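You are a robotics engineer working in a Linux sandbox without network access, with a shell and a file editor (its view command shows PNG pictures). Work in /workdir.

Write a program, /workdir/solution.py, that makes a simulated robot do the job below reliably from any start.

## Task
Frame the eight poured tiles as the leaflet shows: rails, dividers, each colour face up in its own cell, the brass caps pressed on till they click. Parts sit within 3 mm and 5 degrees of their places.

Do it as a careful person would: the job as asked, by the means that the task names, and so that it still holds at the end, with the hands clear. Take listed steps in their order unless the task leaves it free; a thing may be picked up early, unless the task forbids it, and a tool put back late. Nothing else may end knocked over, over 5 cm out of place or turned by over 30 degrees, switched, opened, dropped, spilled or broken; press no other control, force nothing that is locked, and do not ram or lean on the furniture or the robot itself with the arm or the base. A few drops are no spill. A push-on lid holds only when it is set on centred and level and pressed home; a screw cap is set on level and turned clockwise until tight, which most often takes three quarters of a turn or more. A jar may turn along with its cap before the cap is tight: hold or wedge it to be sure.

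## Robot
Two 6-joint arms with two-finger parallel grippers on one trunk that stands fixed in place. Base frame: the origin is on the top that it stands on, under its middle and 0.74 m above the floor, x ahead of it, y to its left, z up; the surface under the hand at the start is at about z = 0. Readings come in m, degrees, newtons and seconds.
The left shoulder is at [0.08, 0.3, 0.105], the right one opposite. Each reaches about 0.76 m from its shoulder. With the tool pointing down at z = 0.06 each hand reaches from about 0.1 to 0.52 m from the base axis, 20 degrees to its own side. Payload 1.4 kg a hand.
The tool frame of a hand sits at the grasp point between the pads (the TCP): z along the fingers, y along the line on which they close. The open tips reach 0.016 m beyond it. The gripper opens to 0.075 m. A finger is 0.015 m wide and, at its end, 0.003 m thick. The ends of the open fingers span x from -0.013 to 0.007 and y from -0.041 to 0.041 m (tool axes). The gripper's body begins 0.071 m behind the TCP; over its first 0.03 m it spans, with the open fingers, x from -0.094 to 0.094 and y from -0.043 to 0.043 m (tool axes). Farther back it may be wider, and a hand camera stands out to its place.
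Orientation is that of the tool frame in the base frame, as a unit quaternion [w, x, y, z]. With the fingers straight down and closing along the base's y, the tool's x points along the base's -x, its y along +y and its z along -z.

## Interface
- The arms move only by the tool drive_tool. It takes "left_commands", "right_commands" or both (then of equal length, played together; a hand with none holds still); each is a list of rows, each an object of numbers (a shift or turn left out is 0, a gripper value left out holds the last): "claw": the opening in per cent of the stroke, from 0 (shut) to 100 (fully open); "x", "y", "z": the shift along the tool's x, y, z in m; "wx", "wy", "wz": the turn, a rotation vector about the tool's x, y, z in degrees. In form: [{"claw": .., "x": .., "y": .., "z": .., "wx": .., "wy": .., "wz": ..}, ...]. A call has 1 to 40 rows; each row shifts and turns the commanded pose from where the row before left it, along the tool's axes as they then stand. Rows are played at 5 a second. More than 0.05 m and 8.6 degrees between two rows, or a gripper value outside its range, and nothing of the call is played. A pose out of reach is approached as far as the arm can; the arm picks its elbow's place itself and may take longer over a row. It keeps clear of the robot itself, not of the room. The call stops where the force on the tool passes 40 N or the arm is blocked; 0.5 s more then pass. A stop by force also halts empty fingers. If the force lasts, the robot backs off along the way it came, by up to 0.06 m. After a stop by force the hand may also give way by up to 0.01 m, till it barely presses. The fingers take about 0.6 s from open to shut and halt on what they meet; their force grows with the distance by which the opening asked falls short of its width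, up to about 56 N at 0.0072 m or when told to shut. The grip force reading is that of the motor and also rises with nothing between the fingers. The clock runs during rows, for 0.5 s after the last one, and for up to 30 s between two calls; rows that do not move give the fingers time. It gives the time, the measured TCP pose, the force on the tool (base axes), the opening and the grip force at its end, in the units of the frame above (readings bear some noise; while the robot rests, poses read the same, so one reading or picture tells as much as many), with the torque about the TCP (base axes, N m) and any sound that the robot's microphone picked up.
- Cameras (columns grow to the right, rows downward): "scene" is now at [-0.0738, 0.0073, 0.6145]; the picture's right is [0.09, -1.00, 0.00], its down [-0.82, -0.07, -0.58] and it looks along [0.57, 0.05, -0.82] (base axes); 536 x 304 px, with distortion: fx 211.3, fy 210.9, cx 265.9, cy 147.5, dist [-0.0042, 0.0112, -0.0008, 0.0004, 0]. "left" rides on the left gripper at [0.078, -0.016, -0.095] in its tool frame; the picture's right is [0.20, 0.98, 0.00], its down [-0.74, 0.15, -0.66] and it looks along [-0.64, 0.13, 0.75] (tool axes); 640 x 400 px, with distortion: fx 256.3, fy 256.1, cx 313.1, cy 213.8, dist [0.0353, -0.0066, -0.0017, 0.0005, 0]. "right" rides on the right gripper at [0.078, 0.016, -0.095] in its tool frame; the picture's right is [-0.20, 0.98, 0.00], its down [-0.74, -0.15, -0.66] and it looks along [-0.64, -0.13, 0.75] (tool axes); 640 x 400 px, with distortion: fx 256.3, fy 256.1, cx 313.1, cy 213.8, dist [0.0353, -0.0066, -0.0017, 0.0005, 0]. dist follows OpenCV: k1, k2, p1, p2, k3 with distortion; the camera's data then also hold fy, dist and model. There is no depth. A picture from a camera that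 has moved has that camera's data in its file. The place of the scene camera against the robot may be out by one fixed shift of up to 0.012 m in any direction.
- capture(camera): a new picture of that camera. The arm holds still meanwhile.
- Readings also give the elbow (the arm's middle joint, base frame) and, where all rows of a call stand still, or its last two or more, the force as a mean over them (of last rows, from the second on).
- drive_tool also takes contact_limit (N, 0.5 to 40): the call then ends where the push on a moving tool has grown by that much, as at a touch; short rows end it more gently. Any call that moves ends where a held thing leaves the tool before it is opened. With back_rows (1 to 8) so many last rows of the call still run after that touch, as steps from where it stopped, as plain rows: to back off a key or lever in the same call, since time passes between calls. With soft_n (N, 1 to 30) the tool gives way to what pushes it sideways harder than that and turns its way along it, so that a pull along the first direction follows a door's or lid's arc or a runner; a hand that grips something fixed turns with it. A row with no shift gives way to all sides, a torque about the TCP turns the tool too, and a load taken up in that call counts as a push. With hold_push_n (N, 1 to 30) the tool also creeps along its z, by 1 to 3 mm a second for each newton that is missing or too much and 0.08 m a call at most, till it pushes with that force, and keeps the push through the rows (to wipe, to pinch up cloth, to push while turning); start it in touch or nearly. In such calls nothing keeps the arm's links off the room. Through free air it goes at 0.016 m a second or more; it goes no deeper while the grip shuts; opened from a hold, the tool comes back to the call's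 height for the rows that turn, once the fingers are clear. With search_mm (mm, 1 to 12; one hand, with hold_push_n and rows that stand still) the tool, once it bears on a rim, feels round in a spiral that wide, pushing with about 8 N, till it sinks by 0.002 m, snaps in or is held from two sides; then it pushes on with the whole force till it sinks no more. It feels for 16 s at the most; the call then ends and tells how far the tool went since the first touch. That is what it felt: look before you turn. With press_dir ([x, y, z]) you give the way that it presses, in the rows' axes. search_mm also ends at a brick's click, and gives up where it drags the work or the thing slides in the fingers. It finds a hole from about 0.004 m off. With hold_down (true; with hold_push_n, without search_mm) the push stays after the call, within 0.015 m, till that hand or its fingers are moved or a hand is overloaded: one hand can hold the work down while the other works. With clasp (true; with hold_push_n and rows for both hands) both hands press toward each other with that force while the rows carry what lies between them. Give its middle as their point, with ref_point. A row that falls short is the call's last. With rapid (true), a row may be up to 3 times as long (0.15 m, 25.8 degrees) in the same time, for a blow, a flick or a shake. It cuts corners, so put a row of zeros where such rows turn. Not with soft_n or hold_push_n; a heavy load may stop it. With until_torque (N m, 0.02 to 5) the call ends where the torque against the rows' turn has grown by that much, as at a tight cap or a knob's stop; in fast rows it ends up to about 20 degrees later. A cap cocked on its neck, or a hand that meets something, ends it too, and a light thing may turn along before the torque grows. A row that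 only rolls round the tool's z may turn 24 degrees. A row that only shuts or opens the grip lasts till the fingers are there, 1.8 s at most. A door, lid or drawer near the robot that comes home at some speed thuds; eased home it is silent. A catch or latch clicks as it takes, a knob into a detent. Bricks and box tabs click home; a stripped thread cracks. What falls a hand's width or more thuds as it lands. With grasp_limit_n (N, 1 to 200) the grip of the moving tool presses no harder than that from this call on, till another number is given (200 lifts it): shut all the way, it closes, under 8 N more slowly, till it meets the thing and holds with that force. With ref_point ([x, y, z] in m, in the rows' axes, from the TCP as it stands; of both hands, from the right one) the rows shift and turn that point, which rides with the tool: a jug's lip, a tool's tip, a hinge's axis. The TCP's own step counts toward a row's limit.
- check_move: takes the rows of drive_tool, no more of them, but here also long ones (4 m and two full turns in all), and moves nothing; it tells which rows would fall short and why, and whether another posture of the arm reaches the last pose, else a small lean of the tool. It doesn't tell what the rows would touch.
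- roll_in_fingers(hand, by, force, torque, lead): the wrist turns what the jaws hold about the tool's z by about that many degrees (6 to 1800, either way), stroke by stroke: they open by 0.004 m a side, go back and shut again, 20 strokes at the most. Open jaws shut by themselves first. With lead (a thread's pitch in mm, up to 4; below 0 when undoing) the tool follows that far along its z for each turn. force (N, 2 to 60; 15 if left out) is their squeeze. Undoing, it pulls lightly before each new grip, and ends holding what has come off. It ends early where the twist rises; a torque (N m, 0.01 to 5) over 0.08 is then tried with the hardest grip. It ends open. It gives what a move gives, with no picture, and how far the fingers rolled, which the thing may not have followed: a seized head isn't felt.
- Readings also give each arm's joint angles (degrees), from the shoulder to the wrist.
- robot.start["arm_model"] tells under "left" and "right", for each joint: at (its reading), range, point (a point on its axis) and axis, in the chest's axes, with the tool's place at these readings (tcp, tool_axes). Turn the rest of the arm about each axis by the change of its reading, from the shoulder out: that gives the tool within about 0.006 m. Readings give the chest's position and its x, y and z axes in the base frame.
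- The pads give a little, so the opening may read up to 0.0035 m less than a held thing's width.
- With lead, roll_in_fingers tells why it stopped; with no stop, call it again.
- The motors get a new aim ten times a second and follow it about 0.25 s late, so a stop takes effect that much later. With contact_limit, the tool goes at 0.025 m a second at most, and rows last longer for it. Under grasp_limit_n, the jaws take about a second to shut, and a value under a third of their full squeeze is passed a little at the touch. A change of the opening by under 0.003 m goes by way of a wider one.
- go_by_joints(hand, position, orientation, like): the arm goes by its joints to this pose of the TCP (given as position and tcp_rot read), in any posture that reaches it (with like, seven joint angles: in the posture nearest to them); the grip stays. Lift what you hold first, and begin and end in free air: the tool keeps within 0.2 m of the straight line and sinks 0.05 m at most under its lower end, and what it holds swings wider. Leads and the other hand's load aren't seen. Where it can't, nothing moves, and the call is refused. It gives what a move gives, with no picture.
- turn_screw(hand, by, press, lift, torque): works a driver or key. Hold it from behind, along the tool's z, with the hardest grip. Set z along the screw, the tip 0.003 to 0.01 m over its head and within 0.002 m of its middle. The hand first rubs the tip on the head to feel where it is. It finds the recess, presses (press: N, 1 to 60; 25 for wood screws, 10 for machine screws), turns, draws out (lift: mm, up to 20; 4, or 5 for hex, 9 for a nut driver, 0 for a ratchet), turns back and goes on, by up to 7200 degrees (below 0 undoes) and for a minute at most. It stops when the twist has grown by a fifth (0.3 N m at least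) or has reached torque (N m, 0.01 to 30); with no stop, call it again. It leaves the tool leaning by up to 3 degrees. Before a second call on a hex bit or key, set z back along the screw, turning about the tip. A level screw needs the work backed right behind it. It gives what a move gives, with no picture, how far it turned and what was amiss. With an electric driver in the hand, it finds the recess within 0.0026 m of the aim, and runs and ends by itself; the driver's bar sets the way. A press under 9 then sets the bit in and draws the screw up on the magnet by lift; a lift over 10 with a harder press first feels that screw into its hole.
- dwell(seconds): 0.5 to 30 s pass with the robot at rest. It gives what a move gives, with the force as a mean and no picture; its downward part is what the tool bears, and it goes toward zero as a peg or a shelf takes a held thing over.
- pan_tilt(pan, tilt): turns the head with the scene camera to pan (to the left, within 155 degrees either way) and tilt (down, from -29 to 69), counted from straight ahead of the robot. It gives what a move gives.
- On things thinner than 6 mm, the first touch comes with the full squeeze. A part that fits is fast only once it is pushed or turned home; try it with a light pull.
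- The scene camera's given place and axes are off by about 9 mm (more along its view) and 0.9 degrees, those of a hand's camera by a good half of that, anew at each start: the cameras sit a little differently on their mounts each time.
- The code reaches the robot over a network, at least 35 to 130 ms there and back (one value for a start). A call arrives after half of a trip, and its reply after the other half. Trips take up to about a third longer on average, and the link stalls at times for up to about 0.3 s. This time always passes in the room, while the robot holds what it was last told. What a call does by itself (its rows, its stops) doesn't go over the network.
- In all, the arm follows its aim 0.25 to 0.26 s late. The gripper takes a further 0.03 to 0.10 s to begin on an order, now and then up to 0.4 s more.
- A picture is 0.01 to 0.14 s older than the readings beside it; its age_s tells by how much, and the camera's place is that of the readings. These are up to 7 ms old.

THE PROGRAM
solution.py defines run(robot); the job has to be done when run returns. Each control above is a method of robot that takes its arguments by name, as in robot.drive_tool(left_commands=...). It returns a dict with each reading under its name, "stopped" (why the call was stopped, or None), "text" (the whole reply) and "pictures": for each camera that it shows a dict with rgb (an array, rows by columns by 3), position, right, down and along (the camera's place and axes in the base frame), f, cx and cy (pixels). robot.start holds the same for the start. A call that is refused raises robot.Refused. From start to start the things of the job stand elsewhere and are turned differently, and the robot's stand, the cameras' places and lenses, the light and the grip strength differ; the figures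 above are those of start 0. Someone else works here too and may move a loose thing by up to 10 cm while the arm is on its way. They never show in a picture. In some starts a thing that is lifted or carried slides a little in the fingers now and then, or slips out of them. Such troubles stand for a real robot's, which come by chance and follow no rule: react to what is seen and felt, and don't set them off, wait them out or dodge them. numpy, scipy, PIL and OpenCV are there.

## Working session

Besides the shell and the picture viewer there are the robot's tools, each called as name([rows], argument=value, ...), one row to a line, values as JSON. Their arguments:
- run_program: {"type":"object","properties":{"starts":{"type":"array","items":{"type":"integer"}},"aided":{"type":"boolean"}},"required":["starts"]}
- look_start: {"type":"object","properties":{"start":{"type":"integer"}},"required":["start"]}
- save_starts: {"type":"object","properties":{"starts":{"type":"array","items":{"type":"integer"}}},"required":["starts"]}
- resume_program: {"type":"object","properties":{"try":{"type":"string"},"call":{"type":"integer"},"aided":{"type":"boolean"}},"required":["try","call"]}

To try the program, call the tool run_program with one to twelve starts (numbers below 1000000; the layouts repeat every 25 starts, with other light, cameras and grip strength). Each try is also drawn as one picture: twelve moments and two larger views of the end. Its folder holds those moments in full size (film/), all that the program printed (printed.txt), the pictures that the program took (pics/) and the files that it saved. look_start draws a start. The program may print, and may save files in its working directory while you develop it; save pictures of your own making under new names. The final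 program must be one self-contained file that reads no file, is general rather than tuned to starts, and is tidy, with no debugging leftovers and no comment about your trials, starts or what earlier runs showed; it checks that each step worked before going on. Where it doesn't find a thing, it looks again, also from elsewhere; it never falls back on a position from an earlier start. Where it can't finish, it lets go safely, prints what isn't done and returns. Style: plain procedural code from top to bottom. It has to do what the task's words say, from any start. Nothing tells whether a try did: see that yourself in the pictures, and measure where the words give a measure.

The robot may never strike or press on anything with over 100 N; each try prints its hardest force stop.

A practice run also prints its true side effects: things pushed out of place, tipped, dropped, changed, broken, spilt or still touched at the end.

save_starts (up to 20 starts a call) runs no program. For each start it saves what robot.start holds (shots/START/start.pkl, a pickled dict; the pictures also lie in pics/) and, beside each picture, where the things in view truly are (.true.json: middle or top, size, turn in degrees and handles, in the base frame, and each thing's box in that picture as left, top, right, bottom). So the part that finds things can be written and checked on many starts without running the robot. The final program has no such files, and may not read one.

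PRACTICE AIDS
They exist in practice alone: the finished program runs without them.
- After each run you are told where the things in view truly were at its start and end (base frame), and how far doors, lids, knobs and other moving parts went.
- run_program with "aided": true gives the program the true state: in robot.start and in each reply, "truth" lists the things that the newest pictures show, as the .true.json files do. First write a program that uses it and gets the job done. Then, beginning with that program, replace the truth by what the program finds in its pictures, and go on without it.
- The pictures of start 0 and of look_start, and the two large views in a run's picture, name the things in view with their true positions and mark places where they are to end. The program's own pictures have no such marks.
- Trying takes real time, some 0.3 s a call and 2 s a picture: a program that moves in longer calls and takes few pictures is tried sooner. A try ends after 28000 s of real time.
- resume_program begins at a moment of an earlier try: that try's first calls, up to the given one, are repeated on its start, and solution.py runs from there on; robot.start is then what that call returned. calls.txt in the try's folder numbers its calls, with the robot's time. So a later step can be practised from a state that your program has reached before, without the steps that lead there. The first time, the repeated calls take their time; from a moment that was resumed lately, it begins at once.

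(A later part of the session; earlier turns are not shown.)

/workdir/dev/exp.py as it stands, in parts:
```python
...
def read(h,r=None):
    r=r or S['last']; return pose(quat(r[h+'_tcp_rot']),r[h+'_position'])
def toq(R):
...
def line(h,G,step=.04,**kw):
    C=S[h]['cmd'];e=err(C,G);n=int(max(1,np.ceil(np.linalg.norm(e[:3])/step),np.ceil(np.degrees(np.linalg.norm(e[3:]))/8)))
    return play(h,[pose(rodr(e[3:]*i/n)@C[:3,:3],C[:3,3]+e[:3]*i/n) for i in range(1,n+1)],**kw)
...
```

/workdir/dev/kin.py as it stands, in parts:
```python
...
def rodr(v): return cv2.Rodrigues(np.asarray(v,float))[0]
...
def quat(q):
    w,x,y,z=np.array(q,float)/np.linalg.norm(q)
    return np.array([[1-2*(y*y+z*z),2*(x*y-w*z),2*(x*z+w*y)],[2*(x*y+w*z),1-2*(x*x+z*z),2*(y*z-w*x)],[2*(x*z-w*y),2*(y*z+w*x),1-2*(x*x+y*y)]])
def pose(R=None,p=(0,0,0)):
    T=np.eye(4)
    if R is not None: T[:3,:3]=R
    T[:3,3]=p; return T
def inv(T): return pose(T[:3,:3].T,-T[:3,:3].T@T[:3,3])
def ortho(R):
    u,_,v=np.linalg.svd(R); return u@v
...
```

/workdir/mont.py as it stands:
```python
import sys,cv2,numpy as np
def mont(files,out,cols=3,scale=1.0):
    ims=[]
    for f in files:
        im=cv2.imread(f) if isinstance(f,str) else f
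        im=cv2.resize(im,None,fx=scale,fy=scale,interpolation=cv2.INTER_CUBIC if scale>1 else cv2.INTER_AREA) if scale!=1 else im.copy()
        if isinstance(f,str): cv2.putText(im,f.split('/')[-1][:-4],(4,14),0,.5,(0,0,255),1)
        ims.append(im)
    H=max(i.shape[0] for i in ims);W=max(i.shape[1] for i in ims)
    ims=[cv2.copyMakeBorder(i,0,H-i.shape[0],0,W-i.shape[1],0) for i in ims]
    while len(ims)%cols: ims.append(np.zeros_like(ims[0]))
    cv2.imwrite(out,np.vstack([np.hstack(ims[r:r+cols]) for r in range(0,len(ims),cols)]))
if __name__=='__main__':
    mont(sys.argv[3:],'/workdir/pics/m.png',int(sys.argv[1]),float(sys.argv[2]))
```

```bash
cd /workdir; head -55 runs/005_start0/printed.txt | cut -c1-200; sed -n 2,12p runs/005_start25/printed.txt | cut -c1-200
```

```text
t0 1797877282.4442773
sync e [-0.5 -0.3 -0.7] [-0.23  0.34  0.34] dq [-0.11  0.22 -0.07  0.19 -0.23  0.24] F [3.3, -0.4, 0.0] 0.9
line e [-0.5  0.9  2.2] [-0.69  0.23  0.11] dq [-0.38 -0.4   0.14  0.12 -0.71 -0.27] F [-4.8, 2.5, -1.7] 2.7
zero e [-0.4  0.1  1.5] [-0.69  0.23  0.  ] dq [-0.28 -0.26  0.09  0.02 -0.71 -0.28] F [-1.0, 1.1, -0.4] 3.5
zero e [-0.4  0.1  1.5] [-0.69  0.23  0.  ] dq [-0.28 -0.26  0.09  0.02 -0.71 -0.28] F [-1.9, 1.5, -0.8] 4.2
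dwell e [-0.3  0.   1.5] [-0.69  0.23  0.  ] dq [-0.28 -0.23  0.04  0.04 -0.71 -0.27] F [-1.5, 1.2, 0.3] 7.8
ax0 +1 [360.8 100.3  80.9] e [0.3 0.3 0.9] [-0.23  0.   -0.11] dq [-0.13 -0.09 -0.07  0.04 -0.2  -0.25] F [0.5, -0.3, 1.0] 8.5
ax0 +1 [360.5 100.5  81. ] e [-0.5  0.5  1. ] [-0.23  0.   -0.11] dq [-0.1  -0.28  0.2  -0.03 -0.2  -0.21] F [0.6, -0.3, 1.0] 9.3
ax0 +1 [362.  100.1  81. ] e [0.5 0.1 1. ] [-0.34 -0.11 -0.  ] dq [-0.15 -0.2   0.05 -0.12 -0.24 -0.15] F [-1.9, 0.0, -1.2] 10.1
ax0 +1 [362. 100.  81.] e [0. 0. 1.] [-0.34 -0.11 -0.  ] dq [-0.1  -0.29  0.19 -0.17 -0.24 -0.1 ] F [-1.8, 1.8, -0.2] 10.8
ax0 +1 [362.6  99.7  80.5] e [ 0.1 -0.3  0.5] [-0.34 -0.11 -0.  ] dq [-0.07 -0.22  0.21 -0.25 -0.24 -0.07] F [-1.4, 0.5, -0.9] 11.6
ax0 -1 [362.3  99.3  80.2] e [ 0.3 -0.7  0.2] [-0.34 -0.11 -0.11] dq [-0.02 -0.12  0.12 -0.27 -0.24 -0.14] F [-0.3, -0.3, 0.8] 12.4
ax0 -1 [360.7  99.9  79.7] e [-0.8 -0.1 -0.3] [-0.23  0.11 -0.11] dq [-0.03 -0.15  0.32 -0.18 -0.26 -0.14] F [2.2, -1.9, 0.9] 13.1
ax0 -1 [360.6 100.   79.7] e [-0.4  0.  -0.3] [-0.23  0.11 -0.11] dq [-0.07 -0.08  0.21 -0.14 -0.26 -0.18] F [1.9, -2.1, 0.0] 13.9
ax0 -1 [360.   99.1  80. ] e [-0.5 -0.9  0. ] [-0.23  0.11 -0.11] dq [ 0.05  0.    0.02 -0.04 -0.26 -0.06] F [4.7, -2.5, -0.2] 14.7
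ax0 -1 [359.9  98.8  80. ] e [-0.1 -1.2  0. ] [-0.23  0.11 -0.11] dq [ 0.06  0.12 -0.16  0.02 -0.26 -0.05] F [1.5, -0.5, 0.0] 15.4
ax0 -1 [359.9  98.7  79.9] e [ 0.4 -1.3 -0.1] [-0.23  0.11 -0.11] dq [ 0.04  0.24 -0.31  0.06 -0.26 -0.08] F [2.8, -0.7, -0.8] 16.2
ax0 -1 [358.7  98.3  80.4] e [-0.3 -1.7  0.4] [-0.23  0.11 -0.11] dq [ 0.14  0.13 -0.27  0.12 -0.26  0.02] F [3.3, -1.4, 0.0] 16.9
ax0 -1 [358.4  98.2  79.9] e [-0.1 -1.8 -0.1] [-0.23  0.11 -0.11] dq [ 0.14  0.19 -0.25  0.04 -0.26  0.02] F [2.3, -1.6, 0.5] 17.7
ax0 +1 [358.8  99.1  79.9] e [-0.2 -0.9 -0.1] [-0.23  0.11  0.  ] dq [ 0.02  0.05 -0.04 -0.03 -0.26  0.02] F [2.0, -1.3, -0.7] 18.5
ax0 +1 [358.9  99.1  79.9] e [-0.6 -0.9 -0.1] [-0.23  0.11  0.  ] dq [ 0.05 -0.03  0.09 -0.07 -0.26  0.05] F [1.5, -0.5, -0.3] 19.2
ax0 +1 [359.1  99.9  80.2] e [-0.9 -0.1  0.2] [-0.23  0.11  0.11] dq [-0.04 -0.2   0.28 -0.09 -0.26  0.07] F [-0.2, -1.3, 0.3] 20.0
ax1 +1 [359.1  99.9  80.2] e [-0.9 -0.6  0.2] [-0.23  0.11  0.11] dq [ 0.02 -0.14  0.19 -0.06 -0.26  0.14] F [0.5, -1.1, 0.2] 20.8
ax1 +1 [359.4 100.3  80.2] e [-0.6 -0.7  0.2] [-0.23  0.11  0.11] dq [ 0.01 -0.07  0.08 -0.03 -0.26  0.13] F [1.0, 0.1, -0.8] 21.6
ax1 +1 [358.6 101.3  80.9] e [-1.4 -0.2  0.9] [-0.23  0.11  0.23] dq [-0.   -0.31  0.29  0.01 -0.26  0.23] F [2.1, -0.8, 0.8] 22.3
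ax1 +1 [358.5 101.1  80.8] e [-1.5 -0.9  0.8] [-0.23  0.11  0.11] dq [ 0.1  -0.24  0.2   0.03 -0.26  0.22] F [-1.0, -0.2, 0.2] 23.1
ax1 +1 [358.8 101.8  80.7] e [-1.2 -0.7  0.7] [-0.23  0.11  0.23] dq [ 0.04 -0.21  0.18  0.02 -0.26  0.27] F [-0.6, -0.1, -0.3] 23.9
ax1 -1 [358.9 101.8  80.7] e [-1.1 -0.2  0.7] [-0.23  0.11  0.23] dq [-0.03 -0.25  0.23 -0.   -0.26  0.2 ] F [-0.9, -0.5, -1.3] 24.6
ax1 -1 [358.9 101.4  80.7] e [-1.1 -0.1  0.7] [-0.23  0.11  0.23] dq [-0.04 -0.26  0.25 -0.01 -0.26  0.19] F [-1.1, 0.6, -1.1] 25.4
ax1 -1 [359.  100.8  81.1] e [-1.  -0.2  1.1] [-0.23  0.    0.11] dq [ 0.   -0.32  0.24 -0.03 -0.2   0.12] F [-3.1, 1.6, -0.6] 26.1
ax1 -1 [359.2 100.8  80.9] e [-0.8  0.3  0.9] [-0.23  0.    0.11] dq [-0.07 -0.34  0.3  -0.08 -0.2   0.04] F [-1.3, 0.3, -0.3] 26.9
ax1 -1 [360.  100.3  81.4] e [0.  0.3 1.4] [-0.34 -0.11  0.11] dq [-0.15 -0.34  0.17 -0.1  -0.24 -0.03] F [-2.3, 1.0, -0.1] 27.6
ax1 -1 [359.8  99.8  81.3] e [-0.2  0.3  1.3] [-0.34 -0.11 -0.  ] dq [-0.12 -0.37  0.24 -0.14 -0.24 -0.12] F [-0.3, 0.6, 0.1] 28.4
ax1 -1 [359.8  99.8  81.2] e [-0.2  0.8  1.2] [-0.34 -0.11 -0.  ] dq [-0.19 -0.43  0.35 -0.19 -0.24 -0.18] F [-1.1, -0.1, 0.4] 29.2
ax1 -1 [360.   98.9  80.9] e [0.  0.4 0.9] [-0.34 -0.11 -0.  ] dq [-0.15 -0.34  0.28 -0.22 -0.24 -0.15] F [2.8, -0.6, 1.9] 29.9
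ax1 +1 [360.   98.8  80.8] e [ 0.  -0.2  0.8] [-0.34 -0.11 -0.11] dq [-0.06 -0.25  0.18 -0.2  -0.24 -0.18] F [-0.9, 0.8, -0.3] 30.7
ax1 +1 [360.1  99.2  80.8] e [ 0.1 -0.3  0.8] [-0.34 -0.11 -0.  ] dq [-0.07 -0.23  0.14 -0.19 -0.24 -0.07] F [1.8, -0.7, 0.6] 31.4
ax1 +1 [360.4  99.8  80.5] e [ 0.4 -0.2  0.5] [-0.34 -0.11  0.11] dq [-0.12 -0.18  0.14 -0.23 -0.24 -0.  ] F [-1.5, 0.2, 0.2] 32.2
ax2 +1 [360.3  99.4  81.3] e [ 0.3 -0.6  0.8] [-0.34 -0.11 -0.  ] dq [-0.05 -0.15  0.03 -0.15 -0.24 -0.05] F [-1.6, 0.8, -0.8] 33.0
ax2 +1 [360.3  99.3  81.3] e [ 0.3 -0.7  0.3] [-0.34 -0.11 -0.  ] dq [-0.03 -0.13  0.11 -0.25 -0.24 -0.03] F [-1.6, 1.7, -0.3] 33.7
ax2 +1 [361.   99.7  82.6] e [ 1.  -0.3  1.1] [-0.34 -0.11  0.11] dq [-0.15 -0.06 -0.18 -0.03 -0.24 -0.03] F [-4.5, 1.7, -1.2] 34.5
ax2 +1 [360.8  99.2  82.4] e [ 0.8 -0.8  0.4] [-0.34 -0.23  0.  ] dq [-0.03 -0.12  0.05 -0.3  -0.18 -0.03] F [0.0, 0.2, 0.2] 35.3
ax2 +1 [360.8  99.8  82.7] e [ 0.8 -0.2  0.2] [-0.34 -0.11  0.11] dq [-0.14 -0.1   0.08 -0.26 -0.24 -0.03] F [0.8, -0.5, -0.3] 36.0
ax2 -1 [359.6 100.3  81.2] e [-0.4  0.3 -0.8] [-0.11  0.11  0.11] dq [-0.08 -0.07  0.31 -0.2  -0.16  0.03] F [2.6, -0.4, 0.2] 36.8
ax2 -1 [359.6 100.2  81. ] e [-0.4  0.2 -0.5] [-0.11  0.11  0.11] dq [-0.07 -0.07  0.23 -0.13 -0.16  0.04] F [-1.3, 0.3, -0.4] 37.6
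ax2 -1 [359.7 100.2  81. ] e [-0.3  0.2  0. ] [-0.11  0.11  0.11] dq [-0.08 -0.05  0.1  -0.01 -0.16  0.03] F [-1.0, -0.5, -1.2] 38.3
ax2 -1 [359.7 100.2  81. ] e [-0.3  0.2  0.5] [-0.11  0.11  0.11] dq [-0.08 -0.06 -0.    0.1  -0.16  0.03] F [-0.2, 0.6, -0.4] 39.1
ax2 -1 [359.7 100.2  81. ] e [-0.3  0.2  1. ] [-0.11  0.11  0.11] dq [-0.08 -0.07 -0.1   0.21 -0.16  0.03] F [-0.2, -0.3, -0.4] 39.9
ax2 -1 [359.1  99.8  79.6] e [-0.9 -0.2  0.1] [-0.11  0.11  0.  ] dq [ 0.02 -0.12  0.18 -0.02 -0.16  0.02] F [1.9, -1.0, 0.1] 40.6
ax2 -1 [359.2  99.8  79.4] e [-0.8 -0.2  0.4] [-0.11  0.11  0.  ] dq [ 0.02 -0.1   0.09  0.06 -0.16  0.02] F [0.6, -0.2, 0.3] 41.4
ax2 -1 [359.2  99.8  79.4] e [-0.8 -0.2  0.9] [-0.11  0.11  0.  ] dq [ 0.02 -0.11 -0.02  0.17 -0.16  0.02] F [1.9, -0.8, 1.1] 42.2
ax2 +1 [358.5 100.   77.9] e [-1.5  0.  -1.1] [-0.11  0.11  0.  ] dq [ 0.04 -0.25  0.64 -0.35 -0.16  0.04] F [1.7, -1.3, 0.1] 42.9
ax2 +1 [359.7 100.   79.3] e [-0.3  0.  -0.2] [-0.23  0.    0.  ] dq [-0.06 -0.17  0.31 -0.25 -0.2  -0.06] F [-4.5, 1.8, -0.5] 43.7
ax2 +1 [360.2  99.5  79.7] e [ 0.2 -0.5 -0.3] [-0.34 -0.11 -0.  ] dq [-0.05 -0.17  0.3  -0.4  -0.24 -0.05] F [-0.1, 0.0, -0.3] 44.5
pose e [0.36 1.06 1.33] [0.06 0.21 0.15] dq [-0.14  0.22 -0.61  0.59  0.07  0.01] F [-3.5, -0.4, -1.3] 67.6
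sync e [0.3 0.4 0.2] [-0.23  0.34  0.34] dq [-0.22  0.39 -0.48  0.44 -0.23  0.12] F [4.6, -0.4, 0.9] 1.0
line e [-0.1 -2.7  0.6] [-0.46 -0.11 -0.34] dq [ 0.23 -0.   -0.15 -0.18 -0.34 -0.11] F [-4.1, 2.4, -0.7] 2.7
zero e [ 0.  -2.8  0.6] [-0.57 -0.11 -0.34] dq [ 0.2  -0.03 -0.11 -0.25 -0.44 -0.14] F [-2.3, 1.6, -0.7] 3.5
zero e [ 0.  -2.8  0.6] [-0.57 -0.11 -0.34] dq [ 0.2  -0.03 -0.11 -0.25 -0.44 -0.14] F [-1.6, 1.6, -1.1] 4.3
dwell e [ 0.1 -2.8  0.6] [-0.57 -0.11 -0.34] dq [ 0.19 -0.01 -0.14 -0.24 -0.44 -0.15] F [-1.9, 0.0, -0.1] 7.8
ax0 +1 [360.5  97.9  80.6] e [ 0.  -2.1  0.6] [-0.46  0.   -0.23] dq [ 0.12  0.03 -0.19 -0.08 -0.4  -0.11] F [-1.1, 1.0, -1.6] 8.6
ax0 +1 [360.9  98.4  81.2] e [-0.1 -1.6  1.2] [-0.46  0.   -0.11] dq [ 0.05 -0.07 -0.17  0.01 -0.4  -0.06] F [-3.3, 2.0, -1.0] 9.4
ax0 +1 [361.   98.4  81.2] e [-0.5 -1.6  1.2] [-0.46 -0.11 -0.11] dq [ 0.1  -0.25  0.08 -0.16 -0.34 -0.01] F [-2.3, 2.2, 0.1] 10.2
ax0 +1 [361.5  98.7  80.5] e [-0.5 -1.3  0.5] [-0.46  0.   -0.11] dq [ 0.04 -0.17  0.15 -0.21 -0.4  -0.07] F [-2.6, 0.8, -1.1] 10.9
ax0 +1 [361.6  98.6  80.5] e [-0.9 -1.4  0.5] [-0.46  0.   -0.11] dq [ 0.08 -0.25  0.26 -0.24 -0.4  -0.03] F [-2.4, 1.0, -0.2] 11.7
ax0 -1 [361.6  98.6  80.5] e [-0.4 -1.4  0.5] [-0.46  0.   -0.11] dq [ 0.05 -0.14  0.1  -0.19 -0.4  -0.07] F [-1.4, 1.3, -0.7] 12.5
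```

```bash
cd /workdir; python3 - <<'E'
import cv2,glob
from mont import mont
f=sorted(glob.glob('runs/005_start25/pics/*.png'))[3:]
f2=sorted(glob.glob('runs/005_start50/pics/*.png'))[3:]
f3=sorted(glob.glob('runs/005_start75/pics/*.png'))[3:]
mont([f[2],f[12],f[30],f2[5],f2[15],f2[40],f3[8],f3[20],f3[35]],'pics/m.png',3,1)
a=cv2.imread('runs/004_start0/pics/018_right.png');b=cv2.imread('runs/004_start0/pics/020_right.png');c=cv2.imread('runs/004_start0/pics/011_left.png');d=cv2.imread('runs/004_start0/pics/016_right.png')
mont([a[150:290,480:640],b[60:200,400:560],b[0:140,480:640],c[70:210,100:260],d[40:180,350:510],a[0:140,140:300]],'pics/t.png',3,4)
E
```

```text
(no output)
```

View /workdir/pics/m.png

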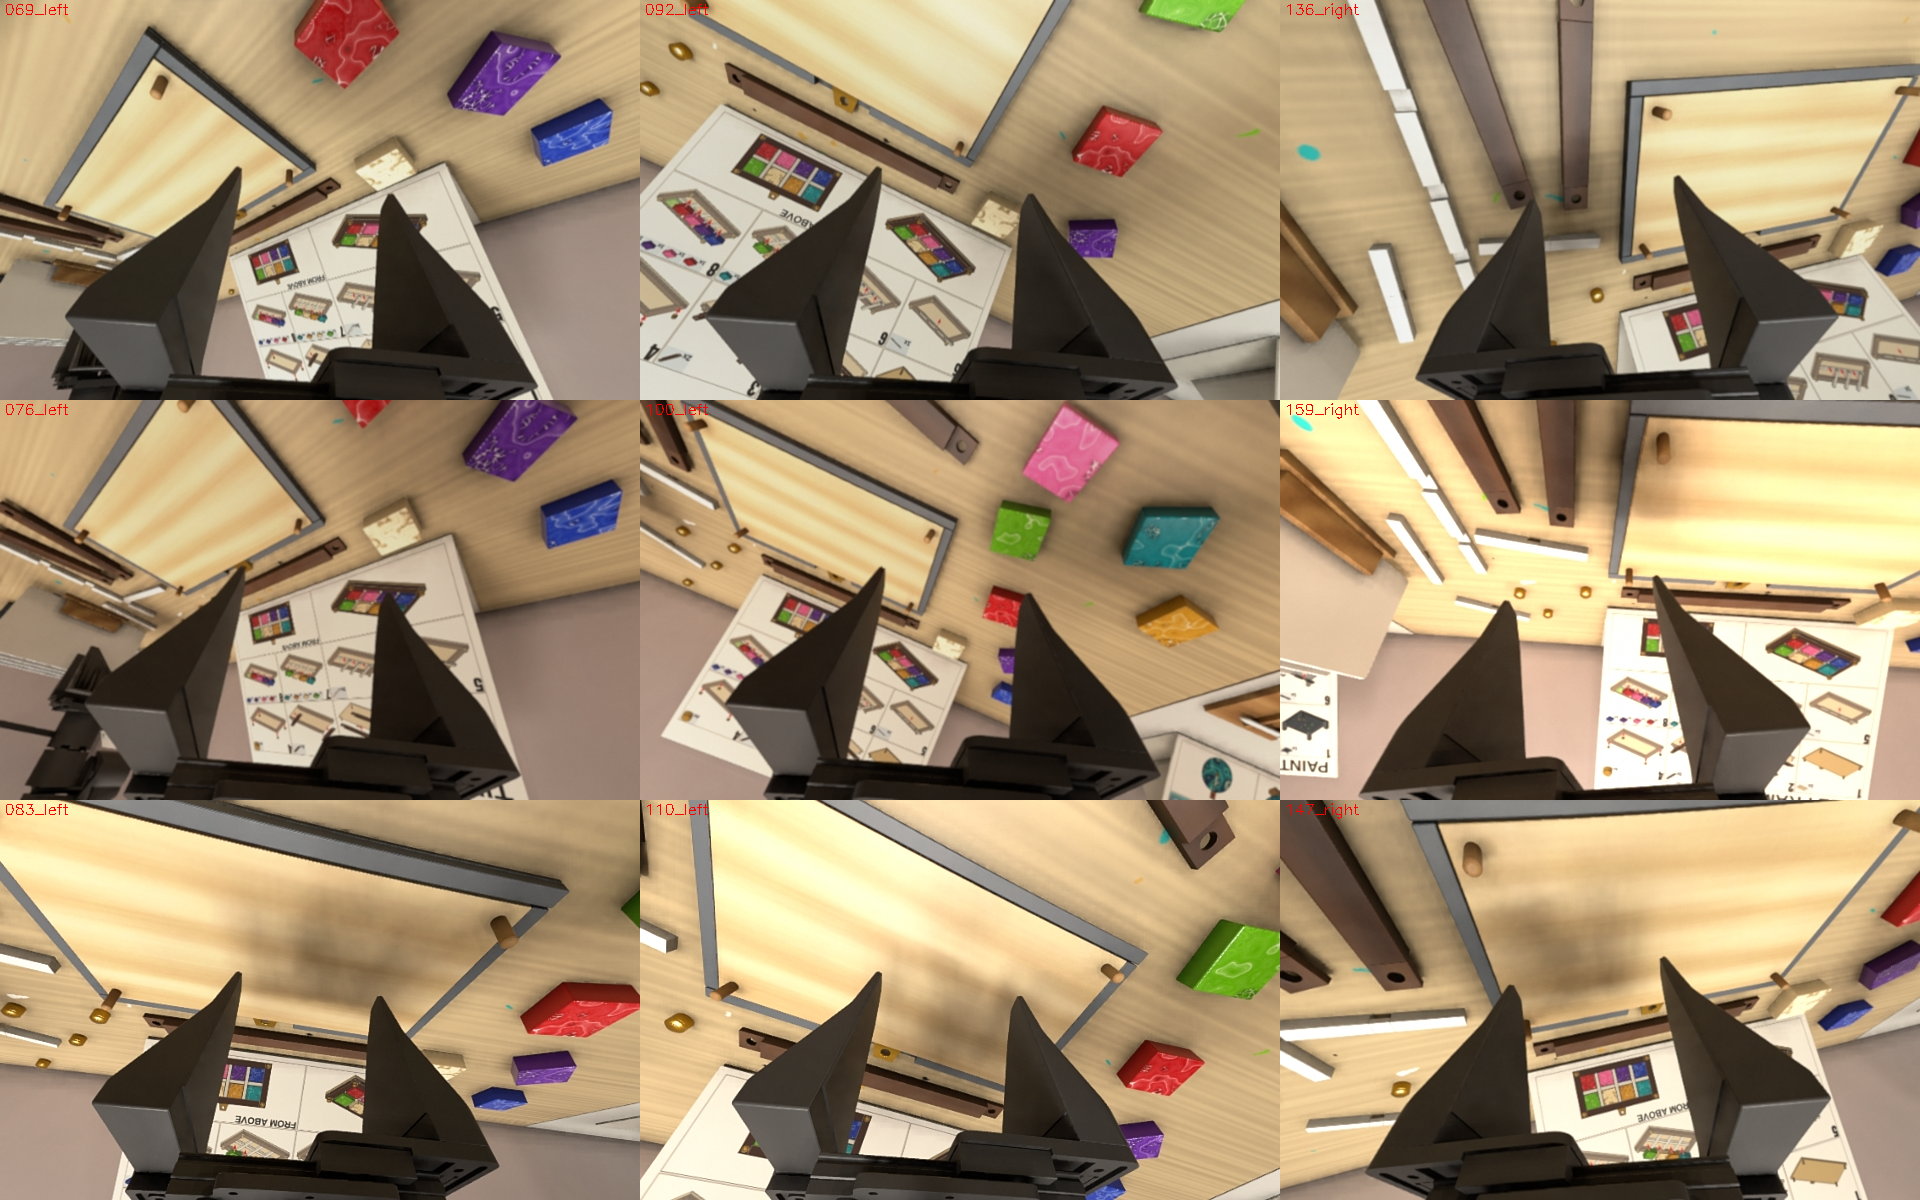

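View /workdir/pics/t.png

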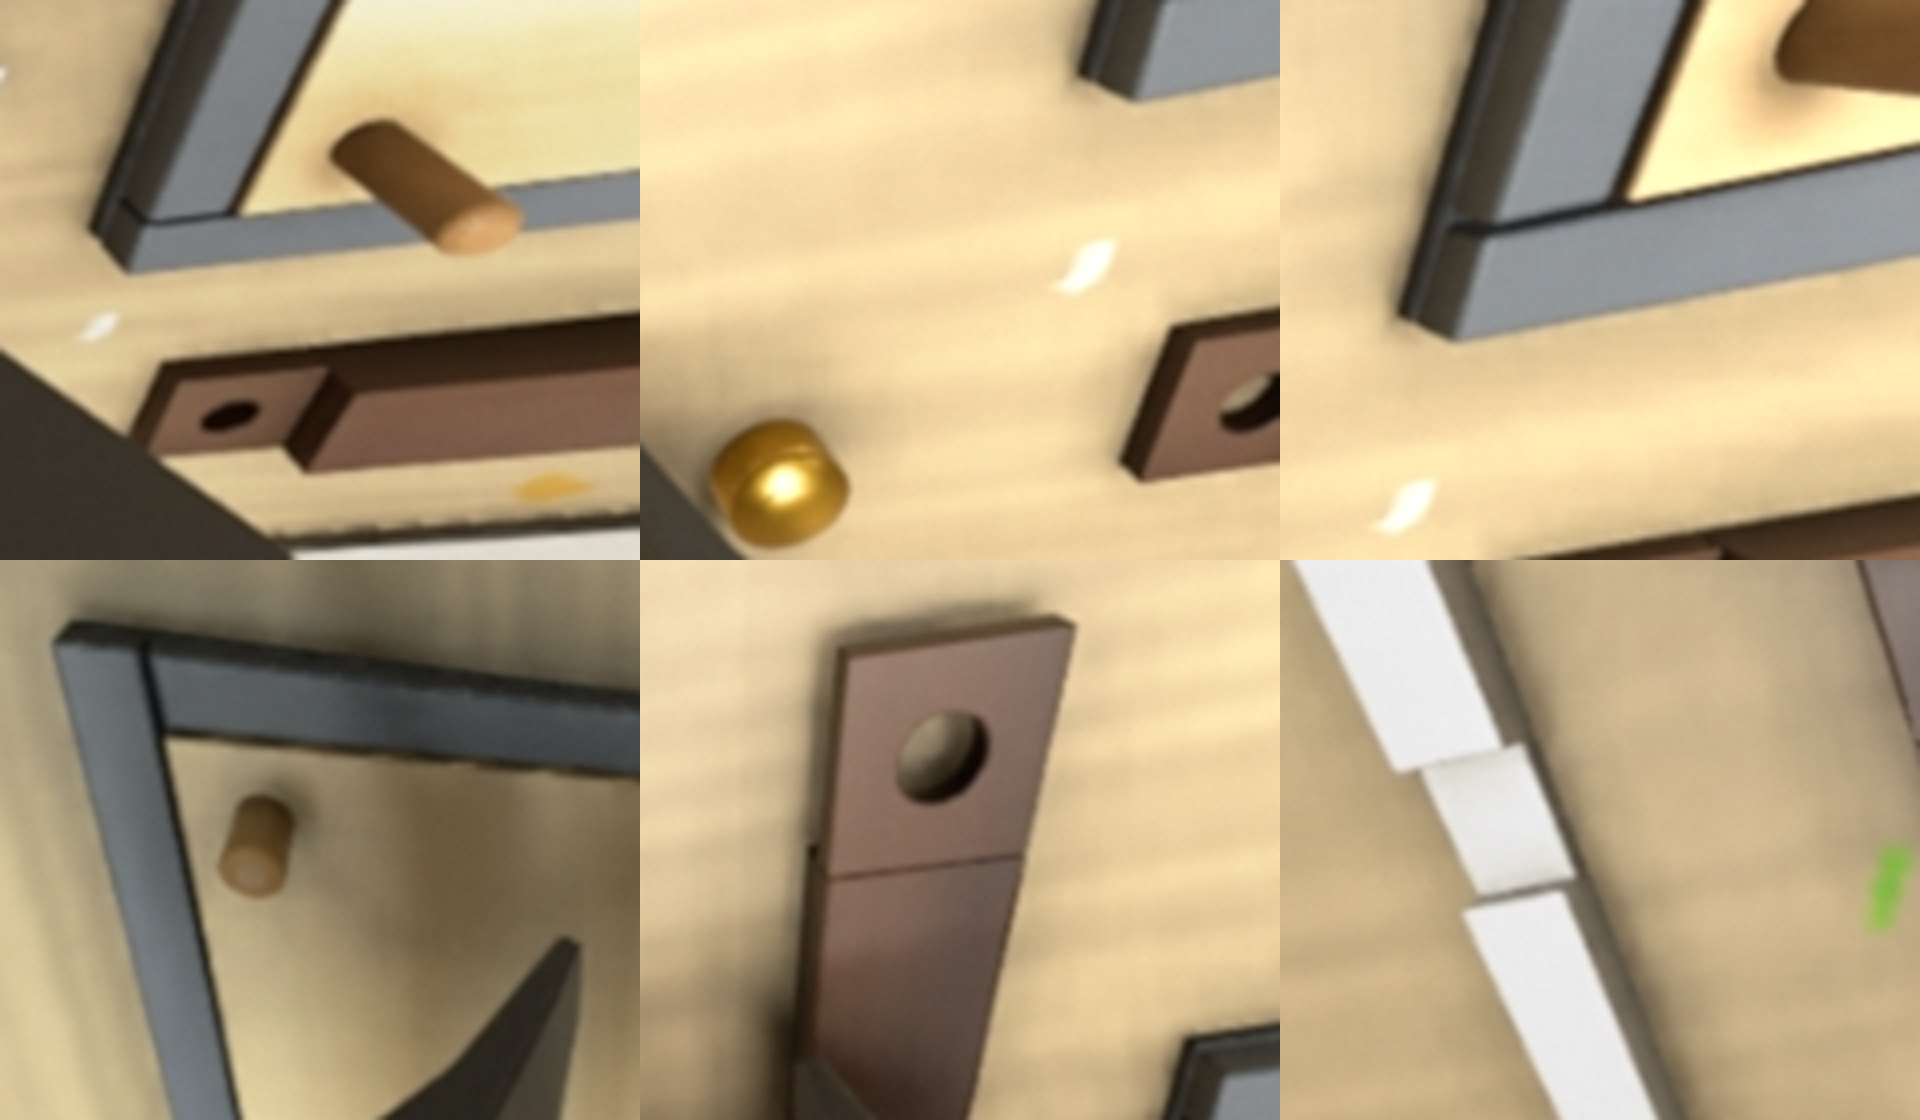

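```bash
cd /workdir; cat > dev/vis.py <<'E'
import numpy as np, cv2
from scipy.spatial import ConvexHull
from kin import *
MM=.001
def solid(points,colour):
    points=np.array(points,float)
    eq=ConvexHull(points).equations
    planes=eq[np.unique(np.round(eq,5)+0.,axis=0,return_index=True)[1]]
    on=np.abs(points@planes[:,:3].T+planes[:,3])<1e-7
    rows=[]
    for i in range(len(points)):
        for j in range(i):
            f=np.flatnonzero(on[i]&on[j])
            if len(f)<2: continue
            d=points[j]-points[i];L=np.linalg.norm(d);n=max(1,round(L/.0015))
            for k in range(n): rows.append(np.r_[points[i]+d*(k+.5)/n,d/n,planes[f[0],:3],planes[f[1],:3],i,j,(k+.5)/n])
    return dict(points=points,planes=planes,edges=np.array(rows),colour=np.array(colour,float))
def boxpts(x0,x1,y0,y1,z0,z1): return np.array([[x,y,z] for x in(x0,x1) for y in(y0,y1) for z in(z0,z1)])*MM
def box(x0,x1,y0,y1,z0,z1,c): return solid(boxpts(x0,x1,y0,y1,z0,z1),c)
def roundpts(x,y,rings,n=12):
    a=np.arange(n)*2*np.pi/n
    return np.array([[x+1.02*r*np.cos(t),y+1.02*r*np.sin(t),z] for r,z in rings for t in a])*MM
def camT(p): return pose(ortho(np.array([p['right'],p['down'],p['along']]).T),p['position'])
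def pix(p,xy):
    k1,k2,p1,p2,k3=p['dist'];x,y=xy[...,0],xy[...,1];r=np.minimum(x*x+y*y,4);s=1+r*(k1+r*(k2+r*k3))
    return np.stack([p['f']*(x*s+2*p1*x*y+p2*(r+2*x*x))+p['cx'],p['fy']*(y*s+p1*(r+2*y*y)+2*p2*x*y)+p['cy']],-1)
def unpix(p,uv):
    K=np.array([[p['f'],0,p['cx']],[0,p['fy'],p['cy']],[0,0,1]])
    return cv2.undistortPoints(np.array(uv,float).reshape(-1,1,2),K,np.array(p['dist'])).reshape(-1,2)
def app(T,P): return P@T[:3,:3].T+T[:3,3]
def proj(p,C,P):
    Q=app(inv(C),np.array(P,float)); return pix(p,Q[...,:2]/Q[...,2:])
def back(p,C,uv,z):
    d=np.c_[unpix(p,uv),np.ones(len(uv))]@C[:3,:3].T
    return C[:3,3]+d*((z-C[2,3])/d[:,2])[:,None]
TABLE=np.array([205.,180,135])
def cast(xy,C,bodies,ids=False):
    rays=np.c_[xy,np.ones(len(xy))].astype(np.float32)
    dz=rays@C[2,:3]
    depth=np.where(dz<-1e-3,-C[2,3]/np.minimum(dz,-1e-3),9.)
    colour=np.tile(TABLE,(len(xy),1)); owner=np.full(len(xy),-1); up=np.ones(len(xy)); sid=np.full(len(xy),-1)
    for b,body in enumerate(bodies):
        T=inv(C)@body['pose']
        for si,s in enumerate(body['solids']):
            P=app(T,s['points'])
            if P[:,2].max()<.01: continue
            if P[:,2].min()>.01:
                q=P[:,:2]/P[:,2:];lo=q.min(0);hi=q.max(0)
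                k=np.flatnonzero((rays[:,0]>lo[0])&(rays[:,0]<hi[0])&(rays[:,1]>lo[1])&(rays[:,1]<hi[1]))
            else: k=np.arange(len(xy))
            if not len(k): continue
            n=s['planes'][:,:3]@T[:3,:3].T;d=s['planes'][:,3]-n@T[:3,3]
            w=(n/-d[:,None]).astype(np.float32)@rays[k].T
            front=d>0
            if not front.any(): continue
            wf=w[front];face=wf.argmin(0);near=wf.min(0)
            hit=(near>np.maximum(w[~front].max(0),1/depth[k]))
            k=k[hit];face=face[hit]
            depth[k]=1/near[hit];owner[k]=b;sid[k]=si
            nz=(n[front]@C[2,:3])[face];up[k]=nz
            colour[k]=s['colour']*(.55+.45*np.clip(nz,0,1))[:,None]
    return (depth,colour,owner,up,sid) if ids else (depth,colour,owner)
def render(p,C,bodies):
    h,w=p['rgb'].shape[:2];u,v=np.meshgrid(np.arange(w),np.arange(h))
    return cast(unpix(p,np.c_[u.ravel(),v.ravel()]),C,bodies)[1].reshape(h,w,3).clip(0,255).astype(np.uint8)
def edge_points(p,C,bodies,gap):
    out=[];h,w=p['rgb'].shape[:2]
    for b,body in enumerate(bodies):
        if not body.get('use',True): continue
        T=inv(C)@body['pose']
        for si,s in enumerate(body['solids']):
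            E=s['edges'];P=app(T,E[:,:3]);D=E[:,3:6]@T[:3,:3].T
            eye=inv(T)[:3,3]-E[:,:3]
            f1=(eye*E[:,6:9]).sum(1)>0;f2=(eye*E[:,9:12]).sum(1)>0
            z=np.maximum(P[:,2:],.01);xy=P[:,:2]/z;t=(D[:,:2]-xy*D[:,2:])/z;L=np.linalg.norm(t,axis=1)+1e-12
            uv=pix(p,xy)
            ok=((f1!=f2)|f1&((E[:,6:9]*E[:,9:12]).sum(1)<.6))&(P[:,2]>.03)&(np.abs(xy).max(1)<1.7)&(uv.min(1)>3)&(uv[:,0]<w-4)&(uv[:,1]<h-4)
            ok&=(np.arange(len(E))*.618034)%1<L*p['f']/gap
            out.append(np.c_[P,-t[:,1]/L,t[:,0]/L,np.full(len(E),b),np.full(len(E),si),E[:,12:]][ok])
    S=np.vstack(out)
    return S[cast(S[:,:2]/S[:,2:3],C,bodies)[0]>S[:,2]-.0004]
def match(p,C,bodies,reach,step=1.,gap=6,mask=None):
    S=edge_points(p,C,bodies,gap*step)
    if not len(S): return S,np.zeros(0),np.zeros(0)
    xy=S[:,:2]/S[:,2:3];nrm=S[:,3:5]*step/p['f']
    H=5;R=int(np.ceil(reach/step))+1
    k=np.arange(-H,H)+.5
    _,col,own=cast((xy[:,None]+k[:,None]*nrm[:,None]).reshape(-1,2),C,bodies)
    col=col.reshape(len(S),2*H,3).astype(np.float32);own=own.reshape(len(S),2*H)
    g=np.diff(col,axis=1)
    keep=np.linalg.norm(g[:,H-1],axis=1)>20
    hide=np.array([b.get('hide',False) for b in bodies]+[False])
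    keep&=~hide[own].any(1)
    S,xy,nrm,g=S[keep],xy[keep],nrm[keep],g[keep]
    if not len(S): return S,np.zeros(0),np.zeros(0)
    j=np.arange(-H+1,H);B=np.exp(-.5*(j[:,None]-j)**2/1.1**2)/(1.1*2.5066)
    win=np.exp(-.5*(j/3.)**2)[:,None]
    g=np.einsum('ij,njc->nic',B,g)
    img=p['norm'] if step==1 else cv2.GaussianBlur(p['norm'],(0,0),step*.6)
    k=np.arange(-H-R,H+R)+.5
    prof=0
    for o in(-1.2,0,1.2):
        uv=pix(p,xy[:,None]+k[:,None]*nrm[:,None]+o*np.c_[-nrm[:,1],nrm[:,0]][:,None]).astype(np.float32)
        prof=prof+cv2.remap(img,uv[...,0],uv[...,1],cv2.INTER_LINEAR,borderMode=cv2.BORDER_REPLICATE)/3
    W=np.lib.stride_tricks.sliding_window_view(np.diff(prof,axis=1),2*H-1,axis=1)
    cross=np.einsum('nsci,nic->ns',W,g*win);ww=np.einsum('nsci,i->ns',W*W,win[:,0]);gg=(g*g*win).sum((1,2))[:,None]
    ncc=cross/np.sqrt(ww*gg+1e-6);dice=2*cross/(ww+gg)
    score=(ncc+dice)/2
    peak=np.zeros_like(cross,bool);peak[:,1:-1]=(cross[:,1:-1]>=cross[:,:-2])&(cross[:,1:-1]>=cross[:,2:])
    sh=np.arange(-R,R+1)
    i=np.where(peak,score-.15*(sh/R)**2,-1).argmax(1).clip(1,2*R-1);r=np.arange(len(S))
    a,b,c=cross[r,i-1],cross[r,i],cross[r,i+1]
    off=(i-R+np.clip(.5*(a-c)/np.minimum(a-2*b+c,-1e-6),-.5,.5))*step
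    q=np.where(peak[r,i],score[r,i],0)
    return S,off,q
def twist(d): return pose(rodr(d[3:]),d[:3])
def jac(S,T,f):
    x=S[:,:2]/S[:,2:3];g=np.c_[S[:,3:5],-(S[:,3:5]*x).sum(1)]*f/S[:,2:3]
    g=g@T[:3,:3];P=app(inv(T),S[:,:3])
    return np.c_[g,np.cross(P,g)]
def fit(p,C,sig,bodies,stages,pivot=None):
    C0=C;free=[i for i,b in enumerate(bodies) if 'sig' in b];start={i:bodies[i]['pose'] for i in free}
    prior=np.r_[sig,*[bodies[i]['sig'] for i in free]];x=np.zeros(len(prior))
    pivot=C if pivot is None else pivot
    held=np.array([b.get('held',False) for b in bodies]);base=[b['pose'] for b in bodies]
    for reach,step in stages:
        S,off,q=match(p,C,bodies,reach,step)
        own=S[:,5].astype(int);Jm=np.zeros((len(S),len(x)))
        Jm[:,:6]=-jac(S,inv(C0)@pivot,p['f'])*~held[own,None]
        for n,i in enumerate(free):
            k=own==i;Jm[k,6+6*n:12+6*n]=jac(S[k],inv(C)@bodies[i]['pose'],p['f'])
        w0=np.clip((q-.35)/.4,0,1)/(1.5*step)**2;dx=np.zeros(len(x))
        for c in np.geomspace(reach,.5*step+.1*reach,8):
            w=w0/(1+((off-Jm@dx)/c)**2)**2
            Hm=Jm.T@(Jm*w[:,None])+np.diag(prior**-2.)
            dx=np.linalg.solve(Hm,Jm.T@(w*off)-x/prior**2)
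        x+=dx
        M=pivot@twist(x[:6])@inv(pivot);C=M@C0
        for i,b in enumerate(bodies):
            T=base[i]@twist(x[6+6*free.index(i):][:6]) if i in free else base[i]
            b['pose']=M@T if held[i] else T
    res=off-Jm@dx
    return C,dict(S=S,res=res,q=q,off=off,cov=np.linalg.inv(Hm),good=(q>.45)&(np.abs(res)<1.2))
def draw(p,C,bodies,r=None,sc=2):
    im=cv2.resize(p['rgb'][...,::-1],None,fx=sc,fy=sc,interpolation=cv2.INTER_CUBIC)
    S=edge_points(p,C,bodies,3)
    for u in pix(p,S[:,:2]/S[:,2:3]): cv2.circle(im,tuple(np.round(((u+.5)*sc-.5)*8).astype(int)),4,(255,0,255),-1,cv2.LINE_AA,3)
    if r is not None:
        S=r['S']
        for u,g in zip(pix(p,S[:,:2]/S[:,2:3]+S[:,3:5]*r['off'][:,None]/p['f']),r['good']): cv2.circle(im,tuple(np.round(((u+.5)*sc-.5)*8).astype(int)),8,(0,200,0) if g else (0,0,255),-1,cv2.LINE_AA,3)
    return im
def prep(p):
    im=p['rgb'].astype(np.float32);s=im[::4,::4].reshape(-1,3)
    l=np.log(s+1);k=(s[:,0]>90)&(l[:,0]-l[:,2]>.15)&(l[:,0]-l[:,2]<.7)&(np.abs(l[:,0]-l[:,1]-.12)<.14)&(l[:,1]-l[:,2]>.1)
    p['norm']=im*(TABLE/np.median(s[k],axis=0)).astype(np.float32) if k.sum()>50 else im
    return p
E
cat > dev/geo.py <<'E'
from vis import *
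GREY=(112,116,120);WOOD=(250,222,165);PEG=(190,130,72);BROWN=(100,70,58);WHITE=(240,240,238);BRASS=(190,140,30);BLACK=(45,42,38)
TC=dict(red=(200,40,45),pink=(235,110,170),purple=(95,40,150),blue=(40,70,180),teal=(35,140,150),gold=(215,150,45),cream=(240,220,180),green=(115,190,50))
G0=dict(bx=80,by=144,bz=8,jx=91,jy=155,jw=10,jz=7,gap=22,px=69,py=133,pr=4,pz=28)
def board_pts(g):
    L=[(boxpts(-g['bx'],g['bx'],-g['by'],g['by'],0,g['bz']),WOOD)]
    jx,jy,jw,jz=g['jx'],g['jy'],g['jw'],g['jz']
    L+=[(boxpts(-jx,-jx+jw,-jy,jy,0,jz),GREY),(boxpts(jx-jw,jx,g['gap'],jy,0,jz),GREY),(boxpts(jx-jw,jx,-jy,-g['gap'],0,jz),GREY)]
    L+=[(boxpts(-jx+jw,jx-jw,jy-jw,jy,0,jz),GREY),(boxpts(-jx+jw,jx-jw,-jy,-jy+jw,0,jz),GREY)]
    L+=[(roundpts(i*g['px'],j*g['py'],[(g['pr'],g['bz']),(g['pr'],g['pz']-1.5),(g['pr']-1,g['pz'])]),PEG) for i in(-1,1) for j in(-1,1)]
    return L
def part_pts(name):
    if name=='long frame rail': return [(boxpts(-144,144,-11,11,-6,0),BROWN),(boxpts(-121.5,121.5,-11,11,0,6),BROWN)]
    if name=='short frame rail': return [(boxpts(-57.5,57.5,-11,11,-6,0),BROWN),(boxpts(-80,80,-11,11,0,6),BROWN)]
    if name=='long divider': return [(boxpts(-121.5,121.5,-6,6,-5,0),WHITE)]+[(boxpts(a,b,-6,6,0,5),WHITE) for a,b in((-121.5,-70.5),(-57.5,-6.5),(6.5,57.5),(70.5,121.5))]
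    if name=='short divider': return [(boxpts(-57.5,57.5,-6,6,0,5),WHITE),(boxpts(-57.5,-6.5,-6,6,-5,0),WHITE),(boxpts(6.5,57.5,-6,6,-5,0),WHITE)]
    if name=='corner cap': return [(roundpts(0,0,[(8,-6.5),(8,2.5),(6,5.3),(2.5,6.5)]),BRASS)]
    return [(boxpts(-25,25,-25,25,-10,10),TC[name.split()[0]])]
def mk(L): return [solid(a,c) for a,c in L]
E
cat > t.py <<'E'
import sys,pickle,time; sys.path.insert(0,'dev')
from geo import *
from mont import mont
np.set_printoptions(precision=4,suppress=True,linewidth=200)
s0=pickle.load(open('shots/0/start.pkl','rb'))
p=s0['pictures']['scene'];C=camT(p)
print(back(p,C,np.array([(700,372),(948,383),(953,517),(670,497)])/3-.33,.007))
print(back(p,C,np.array([(706,350),(928,360)])/3-.33,.006))
for s in (0,25,26,27,28,29,30):
    st=pickle.load(open(f'shots/{s}/start.pkl','rb'))
    for h in('left','right'):
        X=inv(pose(quat(st[h+'_tcp_rot']),st[h+'_position']))@camT(st['pictures'][h]);p=st['pictures'][h]
        print(s,h,X[:3,3],X[:3,2],X[:3,0],p['f'],p['cx'],p['cy'],p['dist'],proj(p,X,[[.005,-.039,.016],[.005,.039,.016]]).ravel().round(0))
E
python3 t.py
```

```text
[[ 0.4521  0.1782  0.007 ]
 [ 0.4604 -0.1353  0.007 ]
 [ 0.2688 -0.1312  0.007 ]
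 [ 0.2674  0.1793  0.007 ]]
[[ 0.4916  0.1774  0.006 ]
 [ 0.4984 -0.1117  0.006 ]]
0 left [ 0.0773 -0.016  -0.0936] [-0.6438  0.1324  0.7537] [ 0.201   0.9796 -0.0005] 256.3 313.1 213.8 [ 0.0353 -0.0066 -0.0017  0.0005  0.    ] [237. 169. 387. 194.]
0 right [ 0.0782  0.0159 -0.0939] [-0.6417 -0.1344  0.7551] [-0.2036  0.979   0.0012] 256.3 313.1 213.8 [ 0.0353 -0.0066 -0.0017  0.0005  0.    ] [241. 196. 389. 170.]
25 left [ 0.0772 -0.0172 -0.0941] [-0.6428  0.1348  0.7541] [ 0.2029  0.9792 -0.002 ] 256.3 313.1 213.8 [ 0.0353 -0.0066 -0.0017  0.0005  0.    ] [239. 168. 388. 194.]
25 right [ 0.0783  0.0167 -0.0939] [-0.6437 -0.1326  0.7537] [-0.2019  0.9794 -0.0002] 256.3 313.1 213.8 [ 0.0353 -0.0066 -0.0017  0.0005  0.    ] [239. 196. 387. 170.]
26 left [ 0.0775 -0.0154 -0.0943] [-0.6425  0.1327  0.7547] [ 0.2016  0.9795 -0.0006] 256.3 313.1 213.8 [ 0.0353 -0.0066 -0.0017  0.0005  0.    ] [236. 168. 385. 194.]
26 right [ 0.0776  0.0161 -0.0941] [-0.6423 -0.1336  0.7547] [-0.2031  0.9791  0.0005] 256.3 313.1 213.8 [ 0.0353 -0.0066 -0.0017  0.0005  0.    ] [240. 195. 389. 169.]
27 left [ 0.0786 -0.0158 -0.0941] [-0.6416  0.1335  0.7553] [ 0.2024  0.9793 -0.0012] 256.3 313.1 213.8 [ 0.0353 -0.0066 -0.0017  0.0005  0.    ] [237. 171. 385. 196.]
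27 right [ 0.0774  0.0163 -0.0941] [-0.6429 -0.1332  0.7543] [-0.2019  0.9794  0.0009] 256.3 313.1 213.8 [ 0.0353 -0.0066 -0.0017  0.0005  0.    ] [239. 194. 388. 169.]
28 left [ 0.0785 -0.0152 -0.0938] [-0.6428  0.1321  0.7545] [0.2018 0.9794 0.0005] 256.3 313.1 213.8 [ 0.0353 -0.0066 -0.0017  0.0005  0.    ] [236. 170. 385. 196.]
28 right [ 0.0776  0.0157 -0.0939] [-0.6432 -0.1326  0.7542] [-0.2016  0.9795  0.0002] 256.3 313.1 213.8 [ 0.0353 -0.0066 -0.0017  0.0005  0.    ] [240. 195. 389. 169.]
29 left [ 0.0772 -0.0161 -0.0936] [-0.6423  0.1326  0.7549] [ 0.2018  0.9794 -0.0003] 256.3 313.1 213.8 [ 0.0353 -0.0066 -0.0017  0.0005  0.    ] [238. 169. 387. 195.]
29 right [ 0.0785  0.0163 -0.0936] [-0.6434 -0.1355  0.7534] [-0.2049  0.9788  0.0011] 256.3 313.1 213.8 [ 0.0353 -0.0066 -0.0017  0.0005  0.    ] [240. 196. 389. 170.]
30 left [ 0.0772 -0.0166 -0.0939] [-0.6434  0.1336  0.7538] [0.2039 0.979  0.0005] 256.3 313.1 213.8 [ 0.0353 -0.0066 -0.0017  0.0005  0.    ] [239. 168. 388. 194.]
30 right [ 0.0778  0.0164 -0.0941] [-0.6421 -0.1342  0.7548] [-0.2019  0.9794  0.0024] 256.3 313.1 213.8 [ 0.0353 -0.0066 -0.0017  0.0005  0.    ] [239. 195. 388. 169.]
```

```bash
cd /workdir; python3 - <<'E'
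import cv2,numpy as np
from mont import mont
L=[]
for n in('018','025','027'):
    a=cv2.imread(f'runs/004_start0/pics/{n}_right.png')[150:400,80:600]
    a=(255*(a/255.)**.55).astype(np.uint8); a=cv2.resize(a,None,fx=2,fy=2,interpolation=cv2.INTER_CUBIC)
    for x in range(100,600,50): cv2.line(a,((x-80)*2,0),((x-80)*2,8),(0,0,255)); cv2.putText(a,str(x),((x-80)*2-12,20),0,.4,(0,0,255))
    for y in range(150,400,50): cv2.line(a,(0,(y-150)*2),(8,(y-150)*2),(0,0,255)); cv2.putText(a,str(y),(10,(y-150)*2+4),0,.4,(0,0,255))
    L.append(a)
a=cv2.imread('shots/0/pics/000_scene.png')[40:135,345:425]
L.append(cv2.resize((255*(a/255.)**.55).astype(np.uint8),None,fx=5.2,fy=5.2,interpolation=cv2.INTER_CUBIC))
mont(L,'pics/t.png',2,1)
E
```

```text
(no output)
```

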